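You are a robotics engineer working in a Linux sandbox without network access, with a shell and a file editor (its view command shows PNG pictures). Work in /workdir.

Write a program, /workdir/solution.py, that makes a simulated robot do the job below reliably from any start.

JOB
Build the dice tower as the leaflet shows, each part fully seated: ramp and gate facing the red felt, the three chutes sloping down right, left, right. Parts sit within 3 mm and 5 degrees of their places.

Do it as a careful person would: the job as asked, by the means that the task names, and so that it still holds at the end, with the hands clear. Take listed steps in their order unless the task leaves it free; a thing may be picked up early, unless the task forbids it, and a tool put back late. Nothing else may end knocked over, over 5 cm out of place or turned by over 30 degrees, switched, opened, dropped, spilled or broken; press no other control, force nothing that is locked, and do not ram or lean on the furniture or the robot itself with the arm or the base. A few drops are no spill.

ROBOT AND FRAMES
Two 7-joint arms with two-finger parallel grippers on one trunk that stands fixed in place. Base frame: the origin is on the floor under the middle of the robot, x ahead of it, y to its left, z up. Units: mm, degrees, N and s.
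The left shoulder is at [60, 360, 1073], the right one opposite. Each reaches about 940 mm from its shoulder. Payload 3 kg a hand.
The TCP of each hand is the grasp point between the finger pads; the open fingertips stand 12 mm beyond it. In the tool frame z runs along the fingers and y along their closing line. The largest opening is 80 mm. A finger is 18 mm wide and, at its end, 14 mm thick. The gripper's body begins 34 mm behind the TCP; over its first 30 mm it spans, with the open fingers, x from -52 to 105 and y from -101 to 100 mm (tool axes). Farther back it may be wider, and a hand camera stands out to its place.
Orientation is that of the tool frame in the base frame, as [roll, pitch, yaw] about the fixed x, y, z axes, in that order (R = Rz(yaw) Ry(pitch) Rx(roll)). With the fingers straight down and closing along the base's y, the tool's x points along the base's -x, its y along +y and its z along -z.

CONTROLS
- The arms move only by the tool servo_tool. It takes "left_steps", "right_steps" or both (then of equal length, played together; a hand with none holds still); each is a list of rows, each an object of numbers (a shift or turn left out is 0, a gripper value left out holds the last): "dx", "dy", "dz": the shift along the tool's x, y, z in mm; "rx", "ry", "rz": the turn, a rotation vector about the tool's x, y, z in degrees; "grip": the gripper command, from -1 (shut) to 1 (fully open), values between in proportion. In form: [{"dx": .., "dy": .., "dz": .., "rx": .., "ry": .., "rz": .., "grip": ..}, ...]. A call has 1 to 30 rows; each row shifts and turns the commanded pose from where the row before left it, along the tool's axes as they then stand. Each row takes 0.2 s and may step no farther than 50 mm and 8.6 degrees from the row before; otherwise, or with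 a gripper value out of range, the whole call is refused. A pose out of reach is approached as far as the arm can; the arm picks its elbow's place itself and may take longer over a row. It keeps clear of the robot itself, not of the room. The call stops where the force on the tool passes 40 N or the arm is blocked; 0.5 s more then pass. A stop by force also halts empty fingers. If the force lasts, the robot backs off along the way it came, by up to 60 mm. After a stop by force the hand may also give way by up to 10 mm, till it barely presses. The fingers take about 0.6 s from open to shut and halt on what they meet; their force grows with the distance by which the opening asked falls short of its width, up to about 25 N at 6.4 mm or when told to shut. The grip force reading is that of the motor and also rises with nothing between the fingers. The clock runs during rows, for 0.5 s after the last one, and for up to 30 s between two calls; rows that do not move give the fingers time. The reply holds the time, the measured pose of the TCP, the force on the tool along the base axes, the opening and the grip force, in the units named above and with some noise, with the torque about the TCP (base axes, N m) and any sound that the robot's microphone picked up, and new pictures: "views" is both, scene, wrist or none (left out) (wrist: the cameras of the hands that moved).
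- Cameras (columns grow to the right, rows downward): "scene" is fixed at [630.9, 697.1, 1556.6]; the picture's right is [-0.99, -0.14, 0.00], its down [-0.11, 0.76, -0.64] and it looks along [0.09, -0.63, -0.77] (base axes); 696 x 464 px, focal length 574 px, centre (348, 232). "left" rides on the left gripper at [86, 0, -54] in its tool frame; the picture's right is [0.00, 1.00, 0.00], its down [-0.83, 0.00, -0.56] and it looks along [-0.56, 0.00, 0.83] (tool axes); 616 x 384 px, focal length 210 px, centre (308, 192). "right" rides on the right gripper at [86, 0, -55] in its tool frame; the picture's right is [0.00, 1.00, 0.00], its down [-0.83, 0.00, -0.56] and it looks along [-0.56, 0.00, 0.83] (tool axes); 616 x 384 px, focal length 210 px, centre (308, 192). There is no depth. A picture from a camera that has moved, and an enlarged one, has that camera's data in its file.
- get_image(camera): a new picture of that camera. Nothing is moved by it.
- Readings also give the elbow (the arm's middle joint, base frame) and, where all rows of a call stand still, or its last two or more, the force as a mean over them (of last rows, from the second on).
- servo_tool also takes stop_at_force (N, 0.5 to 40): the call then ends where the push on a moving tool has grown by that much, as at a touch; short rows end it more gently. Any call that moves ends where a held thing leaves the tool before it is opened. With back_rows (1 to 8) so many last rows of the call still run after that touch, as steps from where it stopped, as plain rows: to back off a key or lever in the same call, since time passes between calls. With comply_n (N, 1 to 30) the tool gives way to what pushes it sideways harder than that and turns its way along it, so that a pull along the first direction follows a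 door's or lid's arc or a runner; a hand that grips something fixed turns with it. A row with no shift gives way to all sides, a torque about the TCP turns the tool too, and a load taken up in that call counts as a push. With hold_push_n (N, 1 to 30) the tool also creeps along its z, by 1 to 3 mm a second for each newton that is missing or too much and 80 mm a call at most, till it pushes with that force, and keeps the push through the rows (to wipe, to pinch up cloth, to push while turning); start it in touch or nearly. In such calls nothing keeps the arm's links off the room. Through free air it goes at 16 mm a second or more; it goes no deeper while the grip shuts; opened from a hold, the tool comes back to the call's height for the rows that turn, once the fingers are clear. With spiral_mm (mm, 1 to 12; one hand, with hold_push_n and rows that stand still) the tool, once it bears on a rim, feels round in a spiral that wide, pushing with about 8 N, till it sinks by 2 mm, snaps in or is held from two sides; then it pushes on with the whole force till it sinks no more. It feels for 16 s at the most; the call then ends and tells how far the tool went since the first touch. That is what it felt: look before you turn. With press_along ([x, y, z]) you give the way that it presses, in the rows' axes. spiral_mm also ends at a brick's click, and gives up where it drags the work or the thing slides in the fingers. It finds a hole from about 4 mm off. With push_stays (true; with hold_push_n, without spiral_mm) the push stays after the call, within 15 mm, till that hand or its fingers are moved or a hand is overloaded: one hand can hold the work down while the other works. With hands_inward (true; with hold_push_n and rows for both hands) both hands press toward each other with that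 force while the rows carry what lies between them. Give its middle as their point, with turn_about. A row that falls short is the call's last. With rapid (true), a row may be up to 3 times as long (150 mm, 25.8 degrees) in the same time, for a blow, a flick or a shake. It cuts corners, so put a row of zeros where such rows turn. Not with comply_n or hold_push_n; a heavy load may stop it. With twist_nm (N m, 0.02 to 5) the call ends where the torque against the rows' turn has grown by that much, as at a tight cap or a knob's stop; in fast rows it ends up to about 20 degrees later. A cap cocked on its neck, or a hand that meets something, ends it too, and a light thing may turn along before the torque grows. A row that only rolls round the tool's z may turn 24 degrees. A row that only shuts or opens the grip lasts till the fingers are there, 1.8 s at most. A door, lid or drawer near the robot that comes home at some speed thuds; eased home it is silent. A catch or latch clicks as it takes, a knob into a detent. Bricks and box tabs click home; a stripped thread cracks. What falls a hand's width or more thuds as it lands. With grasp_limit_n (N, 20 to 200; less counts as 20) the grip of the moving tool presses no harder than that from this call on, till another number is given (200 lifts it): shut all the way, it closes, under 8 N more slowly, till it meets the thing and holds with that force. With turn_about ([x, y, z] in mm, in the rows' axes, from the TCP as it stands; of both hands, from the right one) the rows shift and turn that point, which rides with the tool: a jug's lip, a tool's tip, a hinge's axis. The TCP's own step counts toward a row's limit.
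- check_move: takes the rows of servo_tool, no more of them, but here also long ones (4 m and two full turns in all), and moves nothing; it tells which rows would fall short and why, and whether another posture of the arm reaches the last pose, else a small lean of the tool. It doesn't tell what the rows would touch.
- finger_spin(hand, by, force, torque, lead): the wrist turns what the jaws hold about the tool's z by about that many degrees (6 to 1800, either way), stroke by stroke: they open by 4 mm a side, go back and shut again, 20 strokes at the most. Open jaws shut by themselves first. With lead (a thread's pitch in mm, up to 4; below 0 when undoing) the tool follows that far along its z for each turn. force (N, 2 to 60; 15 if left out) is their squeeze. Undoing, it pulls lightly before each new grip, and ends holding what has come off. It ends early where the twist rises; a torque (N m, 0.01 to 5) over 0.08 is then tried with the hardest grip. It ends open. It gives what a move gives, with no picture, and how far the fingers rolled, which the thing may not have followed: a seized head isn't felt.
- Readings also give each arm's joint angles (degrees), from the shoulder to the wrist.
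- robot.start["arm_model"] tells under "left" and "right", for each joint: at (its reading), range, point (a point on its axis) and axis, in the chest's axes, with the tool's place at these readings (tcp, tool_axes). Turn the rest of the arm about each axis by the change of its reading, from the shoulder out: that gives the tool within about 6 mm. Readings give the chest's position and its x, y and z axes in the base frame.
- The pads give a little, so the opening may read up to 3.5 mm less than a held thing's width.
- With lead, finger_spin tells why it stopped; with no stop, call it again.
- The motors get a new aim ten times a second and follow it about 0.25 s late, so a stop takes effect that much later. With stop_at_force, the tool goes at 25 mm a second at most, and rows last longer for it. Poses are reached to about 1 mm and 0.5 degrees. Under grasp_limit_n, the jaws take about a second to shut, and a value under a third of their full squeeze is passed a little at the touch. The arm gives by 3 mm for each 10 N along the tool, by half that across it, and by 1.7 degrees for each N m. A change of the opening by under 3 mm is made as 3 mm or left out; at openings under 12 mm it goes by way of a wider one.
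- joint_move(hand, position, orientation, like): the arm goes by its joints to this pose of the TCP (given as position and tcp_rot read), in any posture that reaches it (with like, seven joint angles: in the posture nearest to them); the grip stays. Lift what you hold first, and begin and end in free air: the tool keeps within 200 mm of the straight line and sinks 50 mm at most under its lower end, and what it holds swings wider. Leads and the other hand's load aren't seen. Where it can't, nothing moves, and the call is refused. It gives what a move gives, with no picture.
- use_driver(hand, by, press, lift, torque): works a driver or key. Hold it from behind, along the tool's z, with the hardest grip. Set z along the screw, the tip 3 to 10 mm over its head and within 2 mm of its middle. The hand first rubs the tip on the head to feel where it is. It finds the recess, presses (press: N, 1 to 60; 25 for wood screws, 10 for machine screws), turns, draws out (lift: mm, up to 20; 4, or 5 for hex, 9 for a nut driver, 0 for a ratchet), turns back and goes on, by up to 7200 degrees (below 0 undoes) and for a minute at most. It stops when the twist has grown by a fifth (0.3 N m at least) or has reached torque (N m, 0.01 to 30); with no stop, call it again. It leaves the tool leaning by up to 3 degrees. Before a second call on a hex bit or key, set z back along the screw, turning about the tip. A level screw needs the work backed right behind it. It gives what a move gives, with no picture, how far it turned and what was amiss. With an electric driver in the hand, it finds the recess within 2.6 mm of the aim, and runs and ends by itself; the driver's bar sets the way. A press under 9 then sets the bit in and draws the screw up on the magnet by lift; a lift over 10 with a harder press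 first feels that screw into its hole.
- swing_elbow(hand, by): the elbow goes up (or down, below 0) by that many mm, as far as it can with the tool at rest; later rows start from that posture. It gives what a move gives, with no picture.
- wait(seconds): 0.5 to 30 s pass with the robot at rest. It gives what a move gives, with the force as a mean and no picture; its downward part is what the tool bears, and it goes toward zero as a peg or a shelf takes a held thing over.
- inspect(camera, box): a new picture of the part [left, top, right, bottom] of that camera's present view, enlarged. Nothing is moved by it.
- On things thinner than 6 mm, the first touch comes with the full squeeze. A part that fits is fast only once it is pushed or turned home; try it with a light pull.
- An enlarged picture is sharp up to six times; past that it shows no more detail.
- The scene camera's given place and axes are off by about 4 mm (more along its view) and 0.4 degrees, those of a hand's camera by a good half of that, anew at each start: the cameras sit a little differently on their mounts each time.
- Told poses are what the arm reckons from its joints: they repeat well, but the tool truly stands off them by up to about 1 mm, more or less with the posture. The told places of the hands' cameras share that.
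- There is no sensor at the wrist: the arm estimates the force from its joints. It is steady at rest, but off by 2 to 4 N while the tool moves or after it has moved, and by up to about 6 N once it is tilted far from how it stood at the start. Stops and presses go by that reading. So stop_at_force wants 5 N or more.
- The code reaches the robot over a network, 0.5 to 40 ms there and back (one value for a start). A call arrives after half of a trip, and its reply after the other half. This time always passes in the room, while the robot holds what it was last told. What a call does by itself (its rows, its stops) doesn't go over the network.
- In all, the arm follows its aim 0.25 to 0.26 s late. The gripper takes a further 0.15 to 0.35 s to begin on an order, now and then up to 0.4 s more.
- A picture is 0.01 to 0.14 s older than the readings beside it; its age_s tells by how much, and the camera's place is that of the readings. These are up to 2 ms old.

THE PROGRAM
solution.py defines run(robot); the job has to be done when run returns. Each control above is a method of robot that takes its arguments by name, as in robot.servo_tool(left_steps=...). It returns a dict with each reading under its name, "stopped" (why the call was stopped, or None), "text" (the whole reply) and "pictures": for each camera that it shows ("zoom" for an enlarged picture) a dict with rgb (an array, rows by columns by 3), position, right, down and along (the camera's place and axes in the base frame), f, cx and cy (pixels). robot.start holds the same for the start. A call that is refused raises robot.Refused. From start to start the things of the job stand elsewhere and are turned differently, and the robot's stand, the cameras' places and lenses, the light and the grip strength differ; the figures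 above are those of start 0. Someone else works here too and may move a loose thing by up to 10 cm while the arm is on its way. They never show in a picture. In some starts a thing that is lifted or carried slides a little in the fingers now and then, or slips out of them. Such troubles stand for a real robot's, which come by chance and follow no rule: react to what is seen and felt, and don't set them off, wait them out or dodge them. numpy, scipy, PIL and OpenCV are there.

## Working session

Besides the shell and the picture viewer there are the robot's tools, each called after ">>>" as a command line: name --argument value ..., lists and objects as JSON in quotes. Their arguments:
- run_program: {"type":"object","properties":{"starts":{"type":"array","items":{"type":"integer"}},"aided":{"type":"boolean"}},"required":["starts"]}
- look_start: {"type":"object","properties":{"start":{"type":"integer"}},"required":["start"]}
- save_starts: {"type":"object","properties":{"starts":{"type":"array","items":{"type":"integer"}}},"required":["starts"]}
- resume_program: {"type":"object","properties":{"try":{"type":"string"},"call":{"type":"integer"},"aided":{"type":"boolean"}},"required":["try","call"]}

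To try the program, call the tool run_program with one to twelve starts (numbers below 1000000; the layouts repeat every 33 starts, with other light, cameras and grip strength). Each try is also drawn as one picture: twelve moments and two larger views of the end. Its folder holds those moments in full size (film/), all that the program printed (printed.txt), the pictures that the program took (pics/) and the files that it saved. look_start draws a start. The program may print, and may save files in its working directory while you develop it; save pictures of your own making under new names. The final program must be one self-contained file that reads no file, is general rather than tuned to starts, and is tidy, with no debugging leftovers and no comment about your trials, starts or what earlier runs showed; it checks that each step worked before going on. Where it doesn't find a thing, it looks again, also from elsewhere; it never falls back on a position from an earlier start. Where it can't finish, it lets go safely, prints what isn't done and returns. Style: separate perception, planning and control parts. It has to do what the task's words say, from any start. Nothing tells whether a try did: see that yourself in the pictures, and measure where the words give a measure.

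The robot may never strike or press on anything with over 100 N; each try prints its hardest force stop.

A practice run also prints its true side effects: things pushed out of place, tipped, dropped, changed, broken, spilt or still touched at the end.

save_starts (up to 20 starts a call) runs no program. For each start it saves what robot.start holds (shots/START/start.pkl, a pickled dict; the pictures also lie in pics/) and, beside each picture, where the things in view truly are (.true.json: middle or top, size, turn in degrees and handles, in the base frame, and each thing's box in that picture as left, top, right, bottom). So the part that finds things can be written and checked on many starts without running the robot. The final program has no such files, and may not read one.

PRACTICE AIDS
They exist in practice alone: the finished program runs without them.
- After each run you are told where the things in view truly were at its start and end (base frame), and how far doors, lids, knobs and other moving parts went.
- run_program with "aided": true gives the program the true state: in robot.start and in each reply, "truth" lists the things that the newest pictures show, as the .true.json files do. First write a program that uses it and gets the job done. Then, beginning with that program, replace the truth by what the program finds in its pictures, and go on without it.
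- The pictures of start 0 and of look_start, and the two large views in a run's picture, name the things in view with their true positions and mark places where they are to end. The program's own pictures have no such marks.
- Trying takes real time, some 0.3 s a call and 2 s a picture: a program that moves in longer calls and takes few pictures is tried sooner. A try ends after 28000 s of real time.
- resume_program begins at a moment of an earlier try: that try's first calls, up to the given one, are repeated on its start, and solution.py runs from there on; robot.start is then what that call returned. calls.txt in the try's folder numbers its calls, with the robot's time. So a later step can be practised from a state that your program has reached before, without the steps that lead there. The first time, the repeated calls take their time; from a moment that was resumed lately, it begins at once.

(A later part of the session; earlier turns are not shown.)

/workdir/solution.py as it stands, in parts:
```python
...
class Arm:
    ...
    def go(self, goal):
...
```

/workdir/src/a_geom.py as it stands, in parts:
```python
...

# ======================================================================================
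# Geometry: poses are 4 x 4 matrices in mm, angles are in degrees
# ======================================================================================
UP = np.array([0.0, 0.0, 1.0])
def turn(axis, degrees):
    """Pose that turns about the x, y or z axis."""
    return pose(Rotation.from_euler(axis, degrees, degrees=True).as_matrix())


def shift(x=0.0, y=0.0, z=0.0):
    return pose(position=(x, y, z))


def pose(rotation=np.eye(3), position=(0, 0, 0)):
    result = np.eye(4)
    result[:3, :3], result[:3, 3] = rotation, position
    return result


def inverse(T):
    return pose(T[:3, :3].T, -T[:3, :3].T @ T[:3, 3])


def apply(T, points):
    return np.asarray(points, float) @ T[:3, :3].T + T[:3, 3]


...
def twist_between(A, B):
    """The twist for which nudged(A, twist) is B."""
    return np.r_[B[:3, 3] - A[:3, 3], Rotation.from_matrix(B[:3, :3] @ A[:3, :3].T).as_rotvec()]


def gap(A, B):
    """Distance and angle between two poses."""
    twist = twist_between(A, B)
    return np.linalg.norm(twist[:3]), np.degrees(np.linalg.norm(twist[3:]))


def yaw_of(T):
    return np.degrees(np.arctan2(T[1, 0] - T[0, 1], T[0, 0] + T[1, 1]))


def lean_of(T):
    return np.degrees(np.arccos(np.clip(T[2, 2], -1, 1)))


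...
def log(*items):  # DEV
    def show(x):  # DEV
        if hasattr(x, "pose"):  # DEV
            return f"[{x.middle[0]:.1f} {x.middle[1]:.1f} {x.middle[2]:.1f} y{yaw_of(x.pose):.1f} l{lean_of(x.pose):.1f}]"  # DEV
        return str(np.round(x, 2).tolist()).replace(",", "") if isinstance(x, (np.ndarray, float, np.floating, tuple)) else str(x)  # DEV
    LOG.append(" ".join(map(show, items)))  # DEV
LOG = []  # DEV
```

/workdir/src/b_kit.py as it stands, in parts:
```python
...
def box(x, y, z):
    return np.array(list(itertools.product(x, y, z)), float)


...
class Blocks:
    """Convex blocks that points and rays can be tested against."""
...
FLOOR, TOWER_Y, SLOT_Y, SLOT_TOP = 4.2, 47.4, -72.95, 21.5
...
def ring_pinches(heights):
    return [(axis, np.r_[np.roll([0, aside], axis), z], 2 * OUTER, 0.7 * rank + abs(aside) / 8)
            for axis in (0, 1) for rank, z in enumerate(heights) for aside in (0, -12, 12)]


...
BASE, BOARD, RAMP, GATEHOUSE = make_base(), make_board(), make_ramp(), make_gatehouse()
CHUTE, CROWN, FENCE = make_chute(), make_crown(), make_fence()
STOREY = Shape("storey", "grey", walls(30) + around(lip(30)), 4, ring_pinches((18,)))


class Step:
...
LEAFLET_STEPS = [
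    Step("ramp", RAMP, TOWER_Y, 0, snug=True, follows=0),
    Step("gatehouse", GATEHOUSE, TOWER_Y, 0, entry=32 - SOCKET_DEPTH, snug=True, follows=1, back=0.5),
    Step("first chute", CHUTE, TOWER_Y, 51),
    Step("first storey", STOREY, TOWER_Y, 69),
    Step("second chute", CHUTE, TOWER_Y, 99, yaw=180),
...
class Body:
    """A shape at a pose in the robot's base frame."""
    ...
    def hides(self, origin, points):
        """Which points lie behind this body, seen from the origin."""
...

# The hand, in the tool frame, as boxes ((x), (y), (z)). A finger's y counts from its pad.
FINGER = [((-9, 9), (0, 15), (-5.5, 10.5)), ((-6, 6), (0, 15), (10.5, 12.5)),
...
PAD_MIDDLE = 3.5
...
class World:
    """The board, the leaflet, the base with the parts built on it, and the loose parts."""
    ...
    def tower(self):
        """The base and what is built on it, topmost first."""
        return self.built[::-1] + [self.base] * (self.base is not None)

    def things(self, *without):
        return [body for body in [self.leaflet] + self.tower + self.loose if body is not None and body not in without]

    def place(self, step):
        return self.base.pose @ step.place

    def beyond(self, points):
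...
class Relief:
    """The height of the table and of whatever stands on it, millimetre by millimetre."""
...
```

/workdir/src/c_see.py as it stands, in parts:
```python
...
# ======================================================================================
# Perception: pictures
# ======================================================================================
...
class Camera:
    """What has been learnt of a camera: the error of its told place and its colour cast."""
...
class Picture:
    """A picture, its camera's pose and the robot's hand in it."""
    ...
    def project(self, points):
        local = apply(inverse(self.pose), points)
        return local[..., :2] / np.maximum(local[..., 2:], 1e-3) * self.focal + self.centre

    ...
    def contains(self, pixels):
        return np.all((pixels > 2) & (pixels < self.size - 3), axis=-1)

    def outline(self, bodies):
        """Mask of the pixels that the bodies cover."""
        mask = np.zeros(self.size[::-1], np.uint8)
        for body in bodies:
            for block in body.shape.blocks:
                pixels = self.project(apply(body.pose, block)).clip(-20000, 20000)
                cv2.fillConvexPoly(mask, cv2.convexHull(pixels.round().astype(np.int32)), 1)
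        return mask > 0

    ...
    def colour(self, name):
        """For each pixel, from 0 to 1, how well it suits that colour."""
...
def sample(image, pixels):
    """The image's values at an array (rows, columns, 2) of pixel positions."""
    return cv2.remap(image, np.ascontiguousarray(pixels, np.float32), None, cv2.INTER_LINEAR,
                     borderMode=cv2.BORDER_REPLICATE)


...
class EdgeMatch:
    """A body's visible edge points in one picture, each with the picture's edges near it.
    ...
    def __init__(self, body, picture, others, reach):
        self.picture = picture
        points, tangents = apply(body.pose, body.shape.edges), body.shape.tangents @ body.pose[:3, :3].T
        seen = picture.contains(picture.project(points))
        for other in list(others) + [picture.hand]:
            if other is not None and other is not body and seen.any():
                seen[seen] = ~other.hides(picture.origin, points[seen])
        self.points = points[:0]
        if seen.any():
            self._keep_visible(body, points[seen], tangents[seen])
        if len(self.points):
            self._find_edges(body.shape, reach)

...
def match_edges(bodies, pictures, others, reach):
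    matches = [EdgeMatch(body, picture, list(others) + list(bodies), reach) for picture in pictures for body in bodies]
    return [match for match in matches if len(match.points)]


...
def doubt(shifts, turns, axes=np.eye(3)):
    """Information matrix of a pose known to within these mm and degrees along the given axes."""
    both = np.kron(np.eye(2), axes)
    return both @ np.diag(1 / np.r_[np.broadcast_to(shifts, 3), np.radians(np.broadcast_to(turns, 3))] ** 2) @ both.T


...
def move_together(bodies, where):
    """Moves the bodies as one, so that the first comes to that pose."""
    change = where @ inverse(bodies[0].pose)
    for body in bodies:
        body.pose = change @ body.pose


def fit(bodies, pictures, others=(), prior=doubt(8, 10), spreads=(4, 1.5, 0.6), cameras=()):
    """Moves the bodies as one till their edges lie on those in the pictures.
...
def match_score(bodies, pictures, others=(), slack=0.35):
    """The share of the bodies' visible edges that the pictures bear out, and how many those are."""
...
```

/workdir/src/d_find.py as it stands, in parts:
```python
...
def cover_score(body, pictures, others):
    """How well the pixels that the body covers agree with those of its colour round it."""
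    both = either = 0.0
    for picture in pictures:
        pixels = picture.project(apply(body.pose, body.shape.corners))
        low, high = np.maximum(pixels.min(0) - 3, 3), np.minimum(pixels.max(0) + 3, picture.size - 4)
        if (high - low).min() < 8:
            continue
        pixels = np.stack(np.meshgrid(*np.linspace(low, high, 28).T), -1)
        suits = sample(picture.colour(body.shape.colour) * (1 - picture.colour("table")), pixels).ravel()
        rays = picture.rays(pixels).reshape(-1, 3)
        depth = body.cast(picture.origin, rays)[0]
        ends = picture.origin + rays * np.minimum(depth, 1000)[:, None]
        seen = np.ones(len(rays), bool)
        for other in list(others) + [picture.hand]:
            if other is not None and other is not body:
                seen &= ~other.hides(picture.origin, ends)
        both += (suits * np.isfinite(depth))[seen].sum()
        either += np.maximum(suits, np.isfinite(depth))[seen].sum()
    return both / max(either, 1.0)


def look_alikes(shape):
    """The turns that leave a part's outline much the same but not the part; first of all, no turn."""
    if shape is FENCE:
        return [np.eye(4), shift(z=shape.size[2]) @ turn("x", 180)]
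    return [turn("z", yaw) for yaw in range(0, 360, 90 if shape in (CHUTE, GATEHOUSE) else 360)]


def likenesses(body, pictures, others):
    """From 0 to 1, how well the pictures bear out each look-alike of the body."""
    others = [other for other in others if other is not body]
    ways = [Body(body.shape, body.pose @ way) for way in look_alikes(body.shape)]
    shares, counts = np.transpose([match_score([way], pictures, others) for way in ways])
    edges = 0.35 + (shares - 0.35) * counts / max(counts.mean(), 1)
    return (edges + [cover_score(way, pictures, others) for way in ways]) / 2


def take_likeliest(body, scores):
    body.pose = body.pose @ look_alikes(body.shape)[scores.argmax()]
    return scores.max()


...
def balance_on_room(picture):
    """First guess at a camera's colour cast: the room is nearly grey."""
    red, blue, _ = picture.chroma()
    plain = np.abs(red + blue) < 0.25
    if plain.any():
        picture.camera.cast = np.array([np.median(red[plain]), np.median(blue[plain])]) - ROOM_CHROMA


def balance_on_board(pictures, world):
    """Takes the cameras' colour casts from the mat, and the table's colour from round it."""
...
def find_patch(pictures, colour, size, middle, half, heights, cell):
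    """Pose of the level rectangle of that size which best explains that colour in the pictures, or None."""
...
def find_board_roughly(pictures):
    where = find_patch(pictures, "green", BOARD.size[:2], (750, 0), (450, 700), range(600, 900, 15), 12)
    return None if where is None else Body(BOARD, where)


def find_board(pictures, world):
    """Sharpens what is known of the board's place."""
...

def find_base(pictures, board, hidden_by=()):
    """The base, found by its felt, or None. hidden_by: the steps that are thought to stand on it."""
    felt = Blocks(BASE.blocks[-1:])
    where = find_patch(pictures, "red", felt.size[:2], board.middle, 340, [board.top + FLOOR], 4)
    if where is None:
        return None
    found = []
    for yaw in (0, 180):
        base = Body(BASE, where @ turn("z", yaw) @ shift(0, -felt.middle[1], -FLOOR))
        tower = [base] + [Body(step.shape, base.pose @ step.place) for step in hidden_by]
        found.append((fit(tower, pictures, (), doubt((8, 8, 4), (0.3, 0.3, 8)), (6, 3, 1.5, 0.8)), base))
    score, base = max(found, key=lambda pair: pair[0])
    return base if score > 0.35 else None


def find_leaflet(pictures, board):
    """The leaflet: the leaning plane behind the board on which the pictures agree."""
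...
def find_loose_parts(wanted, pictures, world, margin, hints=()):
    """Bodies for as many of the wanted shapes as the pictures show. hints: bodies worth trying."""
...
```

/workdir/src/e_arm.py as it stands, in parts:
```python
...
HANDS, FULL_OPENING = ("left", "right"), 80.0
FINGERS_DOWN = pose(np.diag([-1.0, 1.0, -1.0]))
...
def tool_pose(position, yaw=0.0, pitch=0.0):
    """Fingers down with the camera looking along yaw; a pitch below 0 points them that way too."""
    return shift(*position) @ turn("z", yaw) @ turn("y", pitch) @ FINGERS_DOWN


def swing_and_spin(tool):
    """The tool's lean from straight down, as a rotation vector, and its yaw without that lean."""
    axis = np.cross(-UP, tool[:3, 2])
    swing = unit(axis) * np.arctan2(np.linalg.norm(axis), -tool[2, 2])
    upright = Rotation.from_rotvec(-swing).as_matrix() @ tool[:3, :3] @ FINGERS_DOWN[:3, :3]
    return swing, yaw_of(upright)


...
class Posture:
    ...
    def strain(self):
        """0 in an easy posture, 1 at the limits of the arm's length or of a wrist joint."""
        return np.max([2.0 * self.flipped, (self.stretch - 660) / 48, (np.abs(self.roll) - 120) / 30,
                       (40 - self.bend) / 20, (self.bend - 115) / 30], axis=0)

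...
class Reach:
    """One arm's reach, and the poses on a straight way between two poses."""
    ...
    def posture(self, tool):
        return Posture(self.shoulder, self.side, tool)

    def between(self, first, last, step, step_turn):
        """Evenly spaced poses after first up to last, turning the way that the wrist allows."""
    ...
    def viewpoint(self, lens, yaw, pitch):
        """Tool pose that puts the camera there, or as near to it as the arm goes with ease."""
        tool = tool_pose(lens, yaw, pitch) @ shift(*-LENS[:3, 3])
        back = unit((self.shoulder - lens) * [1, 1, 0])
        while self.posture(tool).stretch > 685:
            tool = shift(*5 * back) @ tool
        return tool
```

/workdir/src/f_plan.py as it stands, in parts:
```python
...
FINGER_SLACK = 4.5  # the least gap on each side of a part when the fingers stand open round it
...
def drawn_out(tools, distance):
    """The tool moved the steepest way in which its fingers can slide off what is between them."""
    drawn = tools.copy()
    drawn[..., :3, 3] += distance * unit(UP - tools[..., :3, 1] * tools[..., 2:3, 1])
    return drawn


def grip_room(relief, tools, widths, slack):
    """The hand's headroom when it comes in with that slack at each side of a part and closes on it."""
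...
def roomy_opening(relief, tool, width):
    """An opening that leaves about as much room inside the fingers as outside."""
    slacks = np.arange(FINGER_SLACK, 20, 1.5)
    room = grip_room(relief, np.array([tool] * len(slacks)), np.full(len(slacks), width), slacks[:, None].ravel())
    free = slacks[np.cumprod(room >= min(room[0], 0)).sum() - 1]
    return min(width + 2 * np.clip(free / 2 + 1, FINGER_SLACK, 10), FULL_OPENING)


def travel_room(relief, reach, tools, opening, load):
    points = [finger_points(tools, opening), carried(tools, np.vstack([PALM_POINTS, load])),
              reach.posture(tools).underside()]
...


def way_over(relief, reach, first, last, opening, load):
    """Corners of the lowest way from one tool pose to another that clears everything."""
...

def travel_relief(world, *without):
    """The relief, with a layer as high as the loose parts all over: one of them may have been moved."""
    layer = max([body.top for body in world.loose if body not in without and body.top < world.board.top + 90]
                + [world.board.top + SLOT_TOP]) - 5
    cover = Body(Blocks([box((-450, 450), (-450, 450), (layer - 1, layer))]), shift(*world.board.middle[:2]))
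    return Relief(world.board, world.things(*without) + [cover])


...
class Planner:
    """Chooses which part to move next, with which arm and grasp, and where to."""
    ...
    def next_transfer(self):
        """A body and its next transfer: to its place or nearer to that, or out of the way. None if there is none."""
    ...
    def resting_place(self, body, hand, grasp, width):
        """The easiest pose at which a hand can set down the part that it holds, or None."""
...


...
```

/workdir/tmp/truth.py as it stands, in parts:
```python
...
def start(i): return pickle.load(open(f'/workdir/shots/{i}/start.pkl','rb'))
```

```bash
cd /workdir; python3 - <<'E'
s=open('/workdir/src/c_see.py').read()
s=s.replace('''    def outline(self, bodies):''','''    def sees(self, points, others):
        """Which points are in the picture, and hidden neither by those bodies nor by the hand."""
        seen = self.contains(self.project(points))
        for other in list(others) + [self.hand] * (self.hand is not None):
            if seen.any():
                seen[seen] = ~other.hides(self.origin, points[seen])
        return seen

    def outline(self, bodies):''')
s=s.replace('''        seen = picture.contains(picture.project(points))
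        for other in list(others) + [picture.hand]:
            if other is not None and other is not body and seen.any():
                seen[seen] = ~other.hides(picture.origin, points[seen])
''','''        seen = picture.sees(points, besides(others, body))
''')
s=s.replace('''    matches = [EdgeMatch(body, picture, list(others) + list(bodies), reach) for picture in pictures for body in bodies]
''','''    others = besides(others, *bodies) + list(bodies)
    matches = [EdgeMatch(body, picture, others, reach) for picture in pictures for body in bodies]
''')
open('/workdir/src/c_see.py','w').write(s)
s=open('/workdir/src/b_kit.py').read()
s=s.replace('''# The hand, in the tool''','''def besides(bodies, *left_out):
    return [body for body in bodies if body is not None and body not in left_out]


# The hand, in the tool''')
s=s.replace('''        return self.built[::-1] + [self.base] * (self.base is not None)

    def things(self, *without):
        return [body for body in [self.leaflet] + self.tower + self.loose if body is not None and body not in without]

    def place(self, step):
        return self.base.pose @ step.place
''','''        return besides(self.built[::-1] + [self.base])

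    @property
    def kit(self):
        return self.tower + self.loose

    def things(self, *without):
        return besides([self.leaflet] + self.kit, *without)

    def place(self, step):
        return self.base.pose @ step.place

    def offset(self, body, step):
        """The body's pose relative to its place in that step."""
        offsets = [inverse(self.place(step)) @ body.pose @ twin for twin in body.shape.twins]
        return max(offsets, key=np.trace)

    def aim(self, step):
        """Where the next part is to go, given how the one below it sits."""
        if not step.follows:
            return self.place(step)
        below = LEAFLET_STEPS[len(self.built) - 1]
        offset = below.place @ self.offset(self.built[-1], below) @ inverse(below.place)
        aside = step.follows * (apply(offset, step.place[:3, 3]) - step.place[:3, 3])
        return (self.base.pose @ shift(aside[0], aside[1] + step.back) @ step.place
                @ turn("z", step.follows * yaw_of(offset)))

    def adopt_seated(self):
        """Counts as built the loose parts that sit in their places, in the leaflet's order."""
        for step in LEAFLET_STEPS[len(self.built):]:
            for body in self.loose:
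                offset = self.offset(body, step)
                if (body.shape is step.shape and np.hypot(*offset[:2, 3]) < 2.7 and abs(offset[2, 3]) < 1.6
                        and gap(offset, np.eye(4))[1] < 4):
                    body.pose = self.place(step) @ shift(*offset[:2, 3]) @ turn("z", yaw_of(offset))
                    self.loose.remove(body)
                    self.built.append(body)
                    break
            else:
                return
''')
open('/workdir/src/b_kit.py','w').write(s)

s=open('/workdir/src/d_find.py').read()
s=s.replace('''        ends = picture.origin + rays * np.minimum(depth, 1000)[:, None]
        seen = np.ones(len(rays), bool)
        for other in list(others) + [picture.hand]:
            if other is not None and other is not body:
                seen &= ~other.hides(picture.origin, ends)
''','''        seen = picture.sees(picture.origin + rays * np.minimum(depth, 1000)[:, None], others)
''')
s=s.replace('''    others = [other for other in others if other is not body]
    ways =''','''    others = besides(others, body)
    ways =''')
s=s.replace('''def look_alikes(shape):''','''def is_missing(body, pictures, others):
    """Whether the pictures plainly show something else where the body should be."""
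    points, suits = apply(body.pose, body.shape.core), []
    for picture in pictures:
        colours = np.max([picture.colour(name) for name in set(body.shape.paint)], 0)
        suits += list(sample(colours, picture.project(points)[None])[0, picture.sees(points, besides(others, body))])
    return len(suits) > 80 and np.mean(suits) < 0.45


def look_alikes(shape):''')
s+='''

def find_in_hand(body, picture, others):
    """Fits a held part to the picture: it may have slid or swung between the pads. Returns whether it shows."""
    tool = picture.tool
    grasp = inverse(body.pose) @ tool
    pads, found = tool @ shift(z=PAD_MIDDLE), []
    for swing, slide in [(0, 0)] + list(itertools.product((0, -14, 14, -28, 28, -45, 45), (0, 8))):
        body.pose = shift(z=-slide) @ pads @ turn("y", swing) @ inverse(pads) @ tool @ inverse(grasp)
        prior = doubt((5, 1.5, 5), (0.6, 9, 0.6), tool[:3, :3])
        score = fit([body], [picture], others, prior, (6, 2.5, 1, 0.4) if found else (3, 1, 0.4))
        found.append((score, body.pose))
        if score > 0.62:
            break
    score, body.pose = max(found, key=lambda pair: pair[0])
    log("  in hand", score, len(found), twist_between(inverse(grasp), inverse(tool) @ body.pose) * [1, 1, 1, 57.3, 57.3, 57.3])
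    return score > 0.5


def find_tower_again(world, picture):
    """Fits the base and what stands on it, as one, to a close picture. Returns whether they show."""
    tower, believed = world.tower, world.tower[0].pose
    score = fit(tower, [picture], world.loose, doubt((3, 3, 1.5), (0.25, 0.25, 2)), (3.5, 1.2, 0.5, 0.4))
    log("  tower", score, twist_between(believed, tower[0].pose) * [1, 1, 1, 57.3, 57.3, 57.3])
    if score < 0.45:
        move_together(tower, believed)
    return score >= 0.45
'''
open('/workdir/src/d_find.py','w').write(s)
E
cat > src/g_act.py <<'E'
from f_plan import *
#--


# ======================================================================================
# Control: one arm
# ======================================================================================

class Trouble(Exception):
    """Something is not as the robot believed: it has to look round again."""


class Arm:
    """An arm with its gripper and camera, and the part that it holds."""

    MOST_ROWS = 30

    def __init__(self, robot, hand):
        self.robot, self.hand, self.reading = robot, hand, robot.start
        self.reach, self.camera = Reach(robot.start, hand), Camera()
        self.first_picture = Picture(robot.start["pictures"][hand], self.camera, self.tool, self.opening)
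        self.lens = inverse(self.tool) @ self.first_picture.told
        self.held, self.grasp, self.width = None, None, 0.0

    @property
    def tool(self):
        rotation = Rotation.from_euler("xyz", self.reading[self.hand + "_tcp_rot"], degrees=True)
        return pose(rotation.as_matrix(), self.reading[self.hand + "_position"])

    @property
    def opening(self):
        return float(self.reading[self.hand + "_grip_width"])

    @property
    def load(self):
        """Points of the held part, in the tool frame."""
        return apply(inverse(self.grasp), self.held.shape.feet) if self.held else np.zeros((0, 3))

    def _rows(self, corners, step, step_turn, pause):
        rows, here = [], self.tool
        for corner in corners:
            for target in self.reach.between(here, corner, step, step_turn):
                change, here = inverse(here) @ target, target
                values = np.r_[change[:3, 3], Rotation.from_matrix(change[:3, :3]).as_rotvec(degrees=True)]
                rows.append(dict(zip(("dx", "dy", "dz", "rx", "ry", "rz"), values.tolist())))
            rows += [{"dx": 0.0}] * pause
        return rows

    def _play(self, rows, **options):
        self.reading = self.robot.servo_tool(**{self.hand + "_steps": rows}, **options)
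        if self.held:
            self.held.pose = self.tool @ inverse(self.grasp)

    def can_reach(self, corners):
        rows = self._rows(corners, 300, 40, 0)[:self.MOST_ROWS]
        reply = self.robot.check_move(**{self.hand + "_steps": rows})
        if "every row is in reach" not in reply["text"]: log("  check_move", reply["text"][:300])  # DEV
        return "every row is in reach" in reply["text"]

    def follow(self, corners, step, step_turn=7.5, **options):
        """Moves through the poses in straight lines, so many mm a row. Returns whether nothing stopped it."""
        rows = self._rows(corners, step, step_turn, 1) + [{"dx": 0.0}]
        calls = -(-len(rows) // self.MOST_ROWS)
        for part in np.array_split(rows, calls):
            self._play(list(part), **options)
            if self.reading["stopped"]:
                break
        log("   move", self.hand[0], len(rows), twist_between(corners[-1], self.tool) * [1, 1, 1, 57.3, 57.3, 57.3], self.reading["stopped"] or "", np.array(self.reading[self.hand + "_force"]), self.opening, np.round(self.reading[self.hand + "_joint angles"]).astype(int))
        if self.held and not self.feels(self.width):
            self.held = None
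            raise Trouble("a part slipped out of the fingers")
        return not self.reading["stopped"]

    def feels(self, width):
        return -5 < self.opening - width < 3

    def open(self, opening):
        self.held = None
        if abs(opening - self.opening) > 1.5:
            self._play([{"grip": float(np.clip(2 * opening / FULL_OPENING - 1, -1, 1))}])

    def close_on(self, body, width):
        """Shuts the fingers; returns whether they stand as wide as the part should be."""
        self._play([{"grip": -1.0}])
        log("   shut", self.opening, self.reading[self.hand + "_grasp_force"], self.reading["stopped"] or "")
        if self.feels(width):
            self.held, self.grasp, self.width = body, inverse(body.pose) @ self.tool, width
        return self.held is body

    def look(self, point=None, radius=None):
        """A picture of the whole view, or an enlarged one of a ball round the point."""
        if point is None:
            reply, name = self.robot.get_image(camera=self.hand), self.hand
        else:
            view = self.first_picture
            local = apply(inverse(self.tool @ self.lens), point)
            slant = np.linalg.norm(local) / max(local[2], 30) ** 2
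            half = view.size / 2 * np.clip(2 * radius * view.focal * slant / view.size[1], 1 / 6, 1)
            middle = np.clip(local[:2] / max(local[2], 30) * view.focal + view.centre, half, view.size - half)
            reply = self.robot.inspect(camera=self.hand, box=np.r_[middle - half, middle + half].astype(int).tolist())
            name = "zoom"
        if self.hand + "_position" in reply:
            self.reading = reply
        picture = Picture(reply["pictures"][name], self.camera, self.tool, self.opening)
        log("   look", self.hand + "_position" in reply, np.array(gap(self.tool @ self.lens, picture.told)), round(picture.focal))  # DEV
        return picture
E
cat > src/h_job.py <<'E'
from g_act import *
#--


# ======================================================================================
# Control: the job
# ======================================================================================

# Where each camera looks from: its place relative to the board's middle, the hand's yaw and pitch.
STATIONS = {"left": [((-170, 190, 280), 0, 8), ((-10, 300, 270), -90, 15),
                     ((110, 130, 290), -170, 25), ((-170, 0, 210), 0, -15)],
            "right": [((-170, -170, 280), 0, 8), ((-40, -290, 270), 90, 15), ((60, -150, 290), 175, 25)]}
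HOVER = 16.0
# Where a part is aimed, relative to its place, at each attempt to seat it.
ATTEMPTS = [(0, 0), (0, 0), (0, 0.6), (0, -0.6), (0.6, 0), (-0.6, 0), (0.6, 0.6), (-0.6, -0.6), (-0.6, 0.6), (0.6, -0.6)]
MOST_SURVEYS, MOST_TRANSFERS = 14, 45


class Job:
    def __init__(self, robot):
        self.robot = robot
        self.arms = {hand: Arm(robot, hand) for hand in HANDS}
        self.world = World(None)
        self.planner = Planner(robot.start, self.world)
        self.busy = None
        self.calibrated, self.misses, self.transfers = False, 0, 0

    # ---- the whole job -----------------------------------------------------------------

    def build(self):
        """Builds the tower; returns whether a last look round has found it complete."""
        for _ in range(MOST_SURVEYS):
            try:
                self.survey()
                if len(self.world.built) == len(LEAFLET_STEPS):
                    return True
                while len(self.world.built) < len(LEAFLET_STEPS) and self.transfers < MOST_TRANSFERS:
                    self.next_move()
            except (Trouble, self.robot.Refused) as trouble:
                print("Looking again:", trouble)
                log("TROUBLE", trouble)
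                self.let_go()
        return False

    def next_move(self):
        choice = self.planner.next_transfer()
        if choice is None:
            self.misses += 1
            self.planner.barred.clear()
            raise Trouble("no " + LEAFLET_STEPS[len(self.world.built)].label + " in sight and in reach")
        body, transfer = choice
        arm = self.use(transfer.hand)
        log(LEAFLET_STEPS[len(self.world.built)].label.upper(), body.shape.name, body, transfer.hand, "final" if transfer.final else "aside", transfer.grasp[:3, 3], "lean", round(lean_of(transfer.source @ transfer.grasp @ FINGERS_DOWN)), round(lean_of(transfer.target @ transfer.grasp @ FINGERS_DOWN)), "yaw", round(swing_and_spin(transfer.source @ transfer.grasp)[1]), round(swing_and_spin(transfer.target @ transfer.grasp)[1]))
        if self.in_reach(arm, transfer) and self.pick(arm, body, transfer):
            self.transfers += 1
            if transfer.final:
                self.seat(arm, LEAFLET_STEPS[len(self.world.built)], transfer.target)
            else:
                self.set_down(arm, transfer.target)
            self.world.adopt_seated()
            self.misses = 0

    def in_reach(self, arm, transfer):
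        """Asks the arm whether it can make the transfer; if not, the planner is told which end fails."""
        corners = []
        for where in (transfer.source, transfer.target):
            tool = where @ transfer.grasp
            corners += [shift(z=60) @ tool, tool, shift(z=60) @ tool]
            if not arm.can_reach(corners):
                self.planner.barred.append((arm.hand, tool))
                return False
        return True

    # ---- getting about -----------------------------------------------------------------

    def travel(self, arm, goal, relief=None):
        relief = relief or travel_relief(self.world, arm.held)
        for _ in range(3):
            way = way_over(relief, arm.reach, arm.tool, goal, arm.opening, arm.load)
            if not arm.follow(way, 25 if arm.held else 35):
                raise Trouble("the arm was stopped: %s" % arm.reading["stopped"])
            if np.all(np.less(gap(arm.tool, goal), (4, 3))):
                return
        self.planner.barred.append((arm.hand, goal))
        raise Trouble("the arm fell short")

    def park(self, arm):
        rest = tool_pose(arm.reach.shoulder + [370, 80 * arm.reach.side, 10])
        if gap(arm.tool, rest)[0] > 20:
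            self.travel(arm, rest)

    def use(self, hand):
        """Gets the other arm out of this one's way."""
        if self.busy != hand:
            self.park(self.arms[HANDS[1 - HANDS.index(hand)]])
            self.busy = hand
        return self.arms[hand]

    def let_go(self):
        """Sets down what a hand still holds, and draws the hand up."""
        arm = self.arms.get(self.busy)
        try:
            if arm and arm.held:
                arm.follow([shift(z=30) @ arm.tool], 5)
                spot = self.planner.resting_place(arm.held, arm.hand, arm.grasp, arm.width)
                if spot is not None:
                    self.set_down(arm, spot)
        except Trouble as trouble:
            print("While setting down:", trouble)
            log("TROUBLE2", trouble)

    # ---- looking -----------------------------------------------------------------------

    def survey(self):
        """Looks from all round and finds the board, the base, what is built and the loose parts."""
        world = self.world
        if world.board is None:
            self.find_the_board()
        pictures, details = self.go_round()
        balance_on_board(pictures, world)
        if not self.calibrated:
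            find_board(pictures, world)
            balance_on_board(pictures, world)
        base = find_base(pictures, world.board, LEAFLET_STEPS[:len(world.built)])
        if base is None:
            self.misses += 1
            raise Trouble("the base is not in sight")
        if self.calibrated:
            move_together(world.tower[::-1], base.pose)
        else:
            world.base, self.calibrated = base, True
            score = fit([base], pictures + details, (), doubt(8, (0.3, 0.3, 8)), (5, 3, 1.5, 0.6, 0.6),
                [arm.camera for arm in self.arms.values()])
            find_board(pictures, world)
            world.leaflet = find_leaflet(pictures, world.board)
            log("calibrated", score, base, world.board, world.leaflet, *[arm.camera.mount[:3, 3] for arm in self.arms.values()])
        self.take_stock(pictures)

    def find_the_board(self):
        pictures = [arm.first_picture for arm in self.arms.values()]
        pictures.append(Picture(self.robot.get_image(camera="scene")["pictures"]["scene"], Camera()))
        for picture in pictures:
            balance_on_room(picture)
        self.world.board = find_board_roughly(pictures)
        if self.world.board is None:
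            raise Trouble("the work board is not in sight")

    def go_round(self):
        """Pictures from all stations and, till the cameras are calibrated, enlarged ones of the base."""
        world, pictures, details = self.world, [], []
        relief = survey_relief(world)
        aside = 35 * min(self.misses, 2) * turn("z", 130 * self.misses)[:3, 0] + 20 * min(self.misses, 3) * UP
        for hand in sorted(HANDS, key=lambda hand: hand != self.busy):
            arm = self.use(hand)
            self.travel(arm, clear_of(relief, arm.reach, arm.tool, arm.opening), relief)
            arm.open(FULL_OPENING)
            for lens, yaw, pitch in STATIONS[hand]:
                tool = arm.reach.viewpoint(world.board.middle + lens + aside, yaw, pitch)
                self.travel(arm, clear_of(relief, arm.reach, tool, arm.opening), relief)
                pictures.append(arm.look())
                felt = None if self.calibrated else find_felt(pictures, world.board)
                if felt is not None:
                    details.append(arm.look(felt[:3, 3], 90))
        return pictures, details

    def take_stock(self, pictures):
        world = self.world
        missing = [is_missing(body, pictures, world.tower) for body in world.built]
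        del world.built[(missing + [True]).index(True):]
        steps = LEAFLET_STEPS[len(world.built):]
        hints = [Body(step.shape, shift(z=rise) @ world.place(step))
                 for step in steps[:1] + steps[-1:] for rise in (0, step.entry / 2, step.entry)]
        world.loose = find_loose_parts([step.shape for step in steps], pictures, world, 120 + 40 * self.misses, hints) if steps else []
        world.adopt_seated()
        log("stock", len(world.built), len(world.loose), world.base)

    def look_at_part(self, arm, body):
        """Corrects a loose part's pose from close by. Returns whether it lies the way round that was believed."""
        picture, believed = arm.look(body.middle, body.shape.radius + 6), body.pose
        score = fit([body], [picture], self.world.kit, doubt(2.5, 3), (3.5, 1.2, 0.5))
        log("  part", score, twist_between(believed, body.pose) * [1, 1, 1, 57.3, 57.3, 57.3])
        if score < 0.52:
            body.pose = believed
            raise Trouble("the %s is not where it was" % body.shape.name)
        scores = likenesses(body, [picture], self.world.kit)
        log("  ways", scores, body.lead)
        scores[0] += body.lead
        take_likeliest(body, scores)
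        body.lead = scores.max() - np.sort(np.r_[0, scores])[-2]
        return scores.argmax() == 0

    def check_surroundings(self, arm):
        picture = arm.look()
        for body in besides(self.world.kit, arm.held):
            if is_missing(body, [picture], self.world.kit):
                raise Trouble("the %s has been moved" % body.shape.name)

    def look_at_hand(self, arm, picture):
        """Measures how the held part sits in the fingers."""
        arm.held.pose = picture.tool @ inverse(arm.grasp)
        if not find_in_hand(arm.held, picture, self.world.tower):
            arm.held.pose = picture.tool @ inverse(arm.grasp)
            raise Trouble("the held %s can't be made out" % arm.held.shape.name)
        arm.grasp = inverse(arm.held.pose) @ picture.tool

    def look_at_joint(self, arm, step, radius):
        """Measures the held part and the place for it in one picture."""
        picture = arm.look((arm.held.middle + self.world.place(step)[:3, 3]) / 2, radius)
        self.look_at_hand(arm, picture)
        if not find_tower_again(self.world, picture):
            raise Trouble("the base is not where it was")

    # ---- handling ----------------------------------------------------------------------

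    def pick(self, arm, body, transfer):
        """Takes the part and lifts it a little. Returns False if a close look calls for another plan."""
        world = self.world
        body.pose = transfer.source
        relief = Relief(world.board, world.things(body), body)
        tool = body.pose @ transfer.grasp
        above = body.top - tool[2, 3] + 34
        opening = roomy_opening(relief, tool, transfer.width)
        self.travel(arm, drawn_out(tool, above))
        arm.open(opening)
        self.check_surroundings(arm)
        if not self.look_at_part(arm, body):
            return False
        tool = body.pose @ transfer.grasp
        tool = shift(z=np.clip(-grip_room(relief, tool[None], np.array([transfer.width]), FINGER_SLACK)[0], 0, 2)) @ tool
        arm.follow([drawn_out(tool, above - 8), tool], 5, stop_at_force=9)
        if gap(arm.tool, tool)[0] < 3.5 and arm.close_on(body, transfer.width):
            arm.follow([shift(z=20) @ arm.tool], 6)
            return True
        arm.open(opening)
        arm.follow([drawn_out(arm.tool, above)], 6)
        self.planner.barred.append((arm.hand, tool))
        raise Trouble("the fingers didn't get hold of the %s" % body.shape.name)

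    def seat(self, arm, step, target):
        """Lowers the held part into its place in the tower, and lets go once it is down."""
        world, body = self.world, arm.held
        twin = inverse(world.place(step)) @ target

        def tool_at(height):
            return world.aim(step) @ shift(*aside, height) @ twin @ arm.grasp

        for aside in ATTEMPTS:
            for _ in range(4):
                self.travel(arm, tool_at(step.entry + HOVER))
                self.look_at_joint(arm, step, 62)
                self.check_hold(arm, world.aim(step) @ twin)
                if np.all(np.less(gap(arm.tool, tool_at(step.entry + HOVER)), (4, 4))):
                    break
            arm.follow([tool_at(step.entry + HOVER - 5), tool_at(step.entry + 3.5)], 2.5, stop_at_force=9)
            if step.snug:
                self.look_at_joint(arm, step, 52)
            arm.follow([tool_at(step.entry + 1.2), tool_at(-0.8)], 1.6, stop_at_force=8)
            log("  seat", aside, world.offset(body, step)[:3, 3], yaw_of(world.offset(body, step)), lean_of(world.offset(body, step)))
            if world.offset(body, step)[2, 3] < 1.5:
                self.release(arm)
                picture = arm.look(body.middle, 55)
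                if not find_tower_again(world, picture) or fit([body], [picture], world.kit, doubt(2, 2.5), (3, 1, 0.4)) < 0.5:
                    raise Trouble("the %s doesn't show in its place" % step.label)
                log("  placed", match_score([body], [picture], world.kit)[0], world.offset(body, step)[:3, 3], yaw_of(world.offset(body, step)), lean_of(world.offset(body, step)))
                return
            arm.follow([shift(z=step.entry + HOVER - world.offset(body, step)[2, 3]) @ arm.tool], 4)
        raise Trouble("the %s doesn't go in" % step.label)

    def check_hold(self, arm, target):
        """Makes sure that the hand has room at the target with the part as it now sits in the fingers."""
        relief = Relief(self.world.board, self.world.things(arm.held), Body(arm.held.shape, target))
        tool = (target @ arm.grasp)[None]
        if grip_room(relief, tool, np.array([arm.width]), 3)[0] < -4 or arm.reach.posture(tool).strain[0] > 1.15:
            raise Trouble("the %s has shifted too far in the fingers" % arm.held.shape.name)

    def set_down(self, arm, target):
        """Sets the held part down on the board and lets go."""
        body = arm.held
        self.travel(arm, shift(z=HOVER + 10) @ target @ arm.grasp)
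        self.look_at_hand(arm, arm.look(body.middle, body.shape.radius + 10))
        self.check_hold(arm, target)
        arm.follow([shift(z=HOVER) @ target @ arm.grasp, shift(z=4) @ target @ arm.grasp], 4, stop_at_force=9)
        arm.follow([shift(z=-1.5) @ target @ arm.grasp], 1.6, stop_at_force=7)
        self.release(arm)
        self.look_at_part(arm, body)

    def release(self, arm):
        body, relief = arm.held, Relief(self.world.board, self.world.things(arm.held), arm.held)
        arm.open(roomy_opening(relief, arm.tool, arm.width))
        arm.follow([drawn_out(arm.tool, body.top - arm.tool[2, 3] + 32)], 6)


def run(robot):
    job = Job(robot)
    done = job.build()
    for arm in job.arms.values():
        job.park(arm)
    if not done:
        print("Not done:", ", ".join(step.label for step in LEAFLET_STEPS[len(job.world.built):]) or "the last check")
E
python3 - <<'E'
s=open('/workdir/src/f_plan.py').read()
a=s.index('def travel_relief'); b=s.index('# ======================================================================================\n# Planning: grasps')
s=s[:a]+'''def clear_of(relief, reach, tool, opening):
    """The tool's pose, raised as far as the empty hand needs to travel there."""
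    return shift(z=max(-travel_room(relief, reach, tool[None], opening, np.zeros((0, 3)))[0], 0)) @ tool


def slab(middle, half, top):
    return Body(Blocks([box((-half, half), (-half, half), (top - 1, top))]), shift(*middle[:2]))


def travel_relief(world, *without):
    """The relief, with a layer as high as the loose parts all over: one of them may have been moved."""
    tops = [body.top for body in besides(world.loose, *without) if body.top < world.board.top + 90]
    layer = slab(world.board.middle, 450, max(tops + [world.board.top + SLOT_TOP]) - 5)
    return Relief(world.board, world.things(*without) + [layer])


def survey_relief(world):
    """The relief when no part's place is certain."""
    layers = [slab(world.board.middle, 450, world.board.top + 80)]
    layers += [slab(body.middle, 140, body.top + 30) for body in world.built]
    return Relief(world.board, besides([world.leaflet]) + layers)


'''+s[b:]
open('/workdir/src/f_plan.py','w').write(s)
s=open('/workdir/src/d_find.py').read()
s=s.replace('''def find_base(pictures, board, hidden_by=()):
    """The base, found by its felt, or None. hidden_by: the steps that are thought to stand on it."""
    felt = Blocks(BASE.blocks[-1:])
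    where = find_patch(pictures, "red", felt.size[:2], board.middle, 340, [board.top + FLOOR], 4)
''','''def find_felt(pictures, board):
    return find_patch(pictures, "red", FELT.size[:2], board.middle, 280, [board.top + FLOOR], 4)


def find_base(pictures, board, hidden_by=()):
    """The base, found by its felt, or None. hidden_by: the steps that are thought to stand on it."""
    where = find_felt(pictures, board)
''').replace("-felt.middle[1]","-FELT.middle[1]")
open('/workdir/src/d_find.py','w').write(s)
s=open('/workdir/src/b_kit.py').read()
s=s.replace('''ring_pinches((18,)))
''','''ring_pinches((18,)))
FELT = Blocks(BASE.blocks[-1:])
''')
open('/workdir/src/b_kit.py','w').write(s)
E
cat > src/z_dev.py <<'E'
#--


import pickle, time, traceback, gzip
_run = run
class _Rec:
    def __init__(self, robot):
        self._r, self.start, self.Refused, self.calls = robot, robot.start, robot.Refused, []
    def __getattr__(self, name):
        def call(**k):
            r = getattr(self._r, name)(**k)
            self.calls.append((name, k, r))
            if r.get("pictures") or r.get("stopped"): LOG.append(f"    #{len(self.calls)} {name} t={r.get('t')}" + (" " + r["text"][:400].replace("\n", " | ") if r.get("stopped") else ""))
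            return r
        return call
def run(robot):
    rec = _Rec(robot); t0 = time.process_time()
    try: _run(rec)
    except Exception: LOG.append(traceback.format_exc()); print(traceback.format_exc()[-700:])
    LOG.append(f"cpu {time.process_time() - t0:.0f}")
    open("log.txt", "w").write("\n".join(LOG) + "\n")
    pickle.dump((robot.start, rec.calls), open("calls.pkl", "wb"))
E
cat > tmp/mk.sh <<'E'
cd /workdir/src; python3 ../tmp/build.py a_geom.py b_kit.py c_see.py d_find.py e_arm.py f_plan.py g_act.py h_job.py z_dev.py; cd ..; python3 -c "import solution" && wc -l solution.py
E
bash tmp/mk.sh
```

```text
1811 solution.py
```

>>> run_program --starts '[3]' --aided true

```text
start 3: the program ran to its end; ended at 486 s after 188 calls; force stops 0; side effects: none; picture: runs/010_start3/film.png
truly, at the start (base frame, mm): dice tower base middle [715.0, 72.0, 760.0], turned -89.0 degrees; dice ramp middle [574.0, 225.0, 765.0], turned -117.0 degrees; gatehouse middle [818.0, -41.0, 777.0], turned -95.0 degrees; dice chute middle [686.0, 244.0, 761.0], turned -162.0 degrees; tower storey middle [813.0, 184.0, 767.0], turned -82.0 degrees; dice chute middle [728.0, -172.0, 761.0], turned 8.0 degrees; tower storey middle [841.0, 281.0, 767.0], turned -115.0 degrees; dice chute middle [565.0, -11.0, 761.0], turned -144.0 degrees; tower crown middle [716.0, -75.0, 762.0], turned 112.0 degrees; dice fence middle [684.0, 304.0, 763.0], turned 179.0 degrees; dice tower work board middle [717.0, 72.0, 744.0], turned -89.0 degrees
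truly, at the end (base frame, mm): dice tower base middle [715.0, 72.0, 760.0], turned -89.0 degrees; dice ramp middle [762.0, 73.0, 770.0], turned -89.0 degrees; gatehouse middle [613.0, -127.0, 777.0], turned 0.0 degrees; dice chute middle [686.0, 244.0, 761.0], turned -162.0 degrees; tower storey middle [813.0, 184.0, 767.0], turned -82.0 degrees; dice chute middle [728.0, -172.0, 761.0], turned 8.0 degrees; tower storey middle [841.0, 281.0, 767.0], turned -115.0 degrees; dice chute middle [565.0, -11.0, 761.0], turned -144.0 degrees; tower crown middle [716.0, -75.0, 762.0], turned 112.0 degrees; dice fence middle [684.0, 304.0, 763.0], turned 179.0 degrees; dice tower work board middle [717.0, 72.0, 744.0], turned -89.0 degrees; dice tower leaflet middle [1044.0, 65.0, 873.0], turned -99.0 degrees
Looking again: the base is not where it was
Looking again: the base is not where it was
Looking again: no ramp in sight and in reach
Looking again: no ramp in sight and in reach
Looking again: no gatehouse in sight and in reach
Looking again: no gatehouse in sight and in reach
        ~~~^^^^^^^^^^^^^^^^^^^
  File "solution.py", line 52, in gap
    twist = twist_between(A, B)
  File "solution.py", line 47, in twist_between
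    return np.r_[B[:3, 3] - A[:3, 3], Rotation.from_matrix(B[:3, :3] @ A[:3, :3].T).as_rotvec()]
                                      ~~~~~~~~~~~~~~~~~~~~^^^^^^^^^^^^^^^^^^^^^^^^^
  File "scipy/spatial/transform/_rotation.pyx", line 1143, in scipy.spatial.transform._rotation.Rotation.from_matrix
ValueError: Non-positive determinant (left-handed or null coordinate frame) in rotation matrix 0: [[-4.28750519e-17 -2.79171044e-15  2.07008459e-19]
 [-9.54082565e-19 -6.21228929e-17  4.60648215e-21]
 [-4.86826443e-19 -3.16985847e-17  2.35048559e-21]].
```

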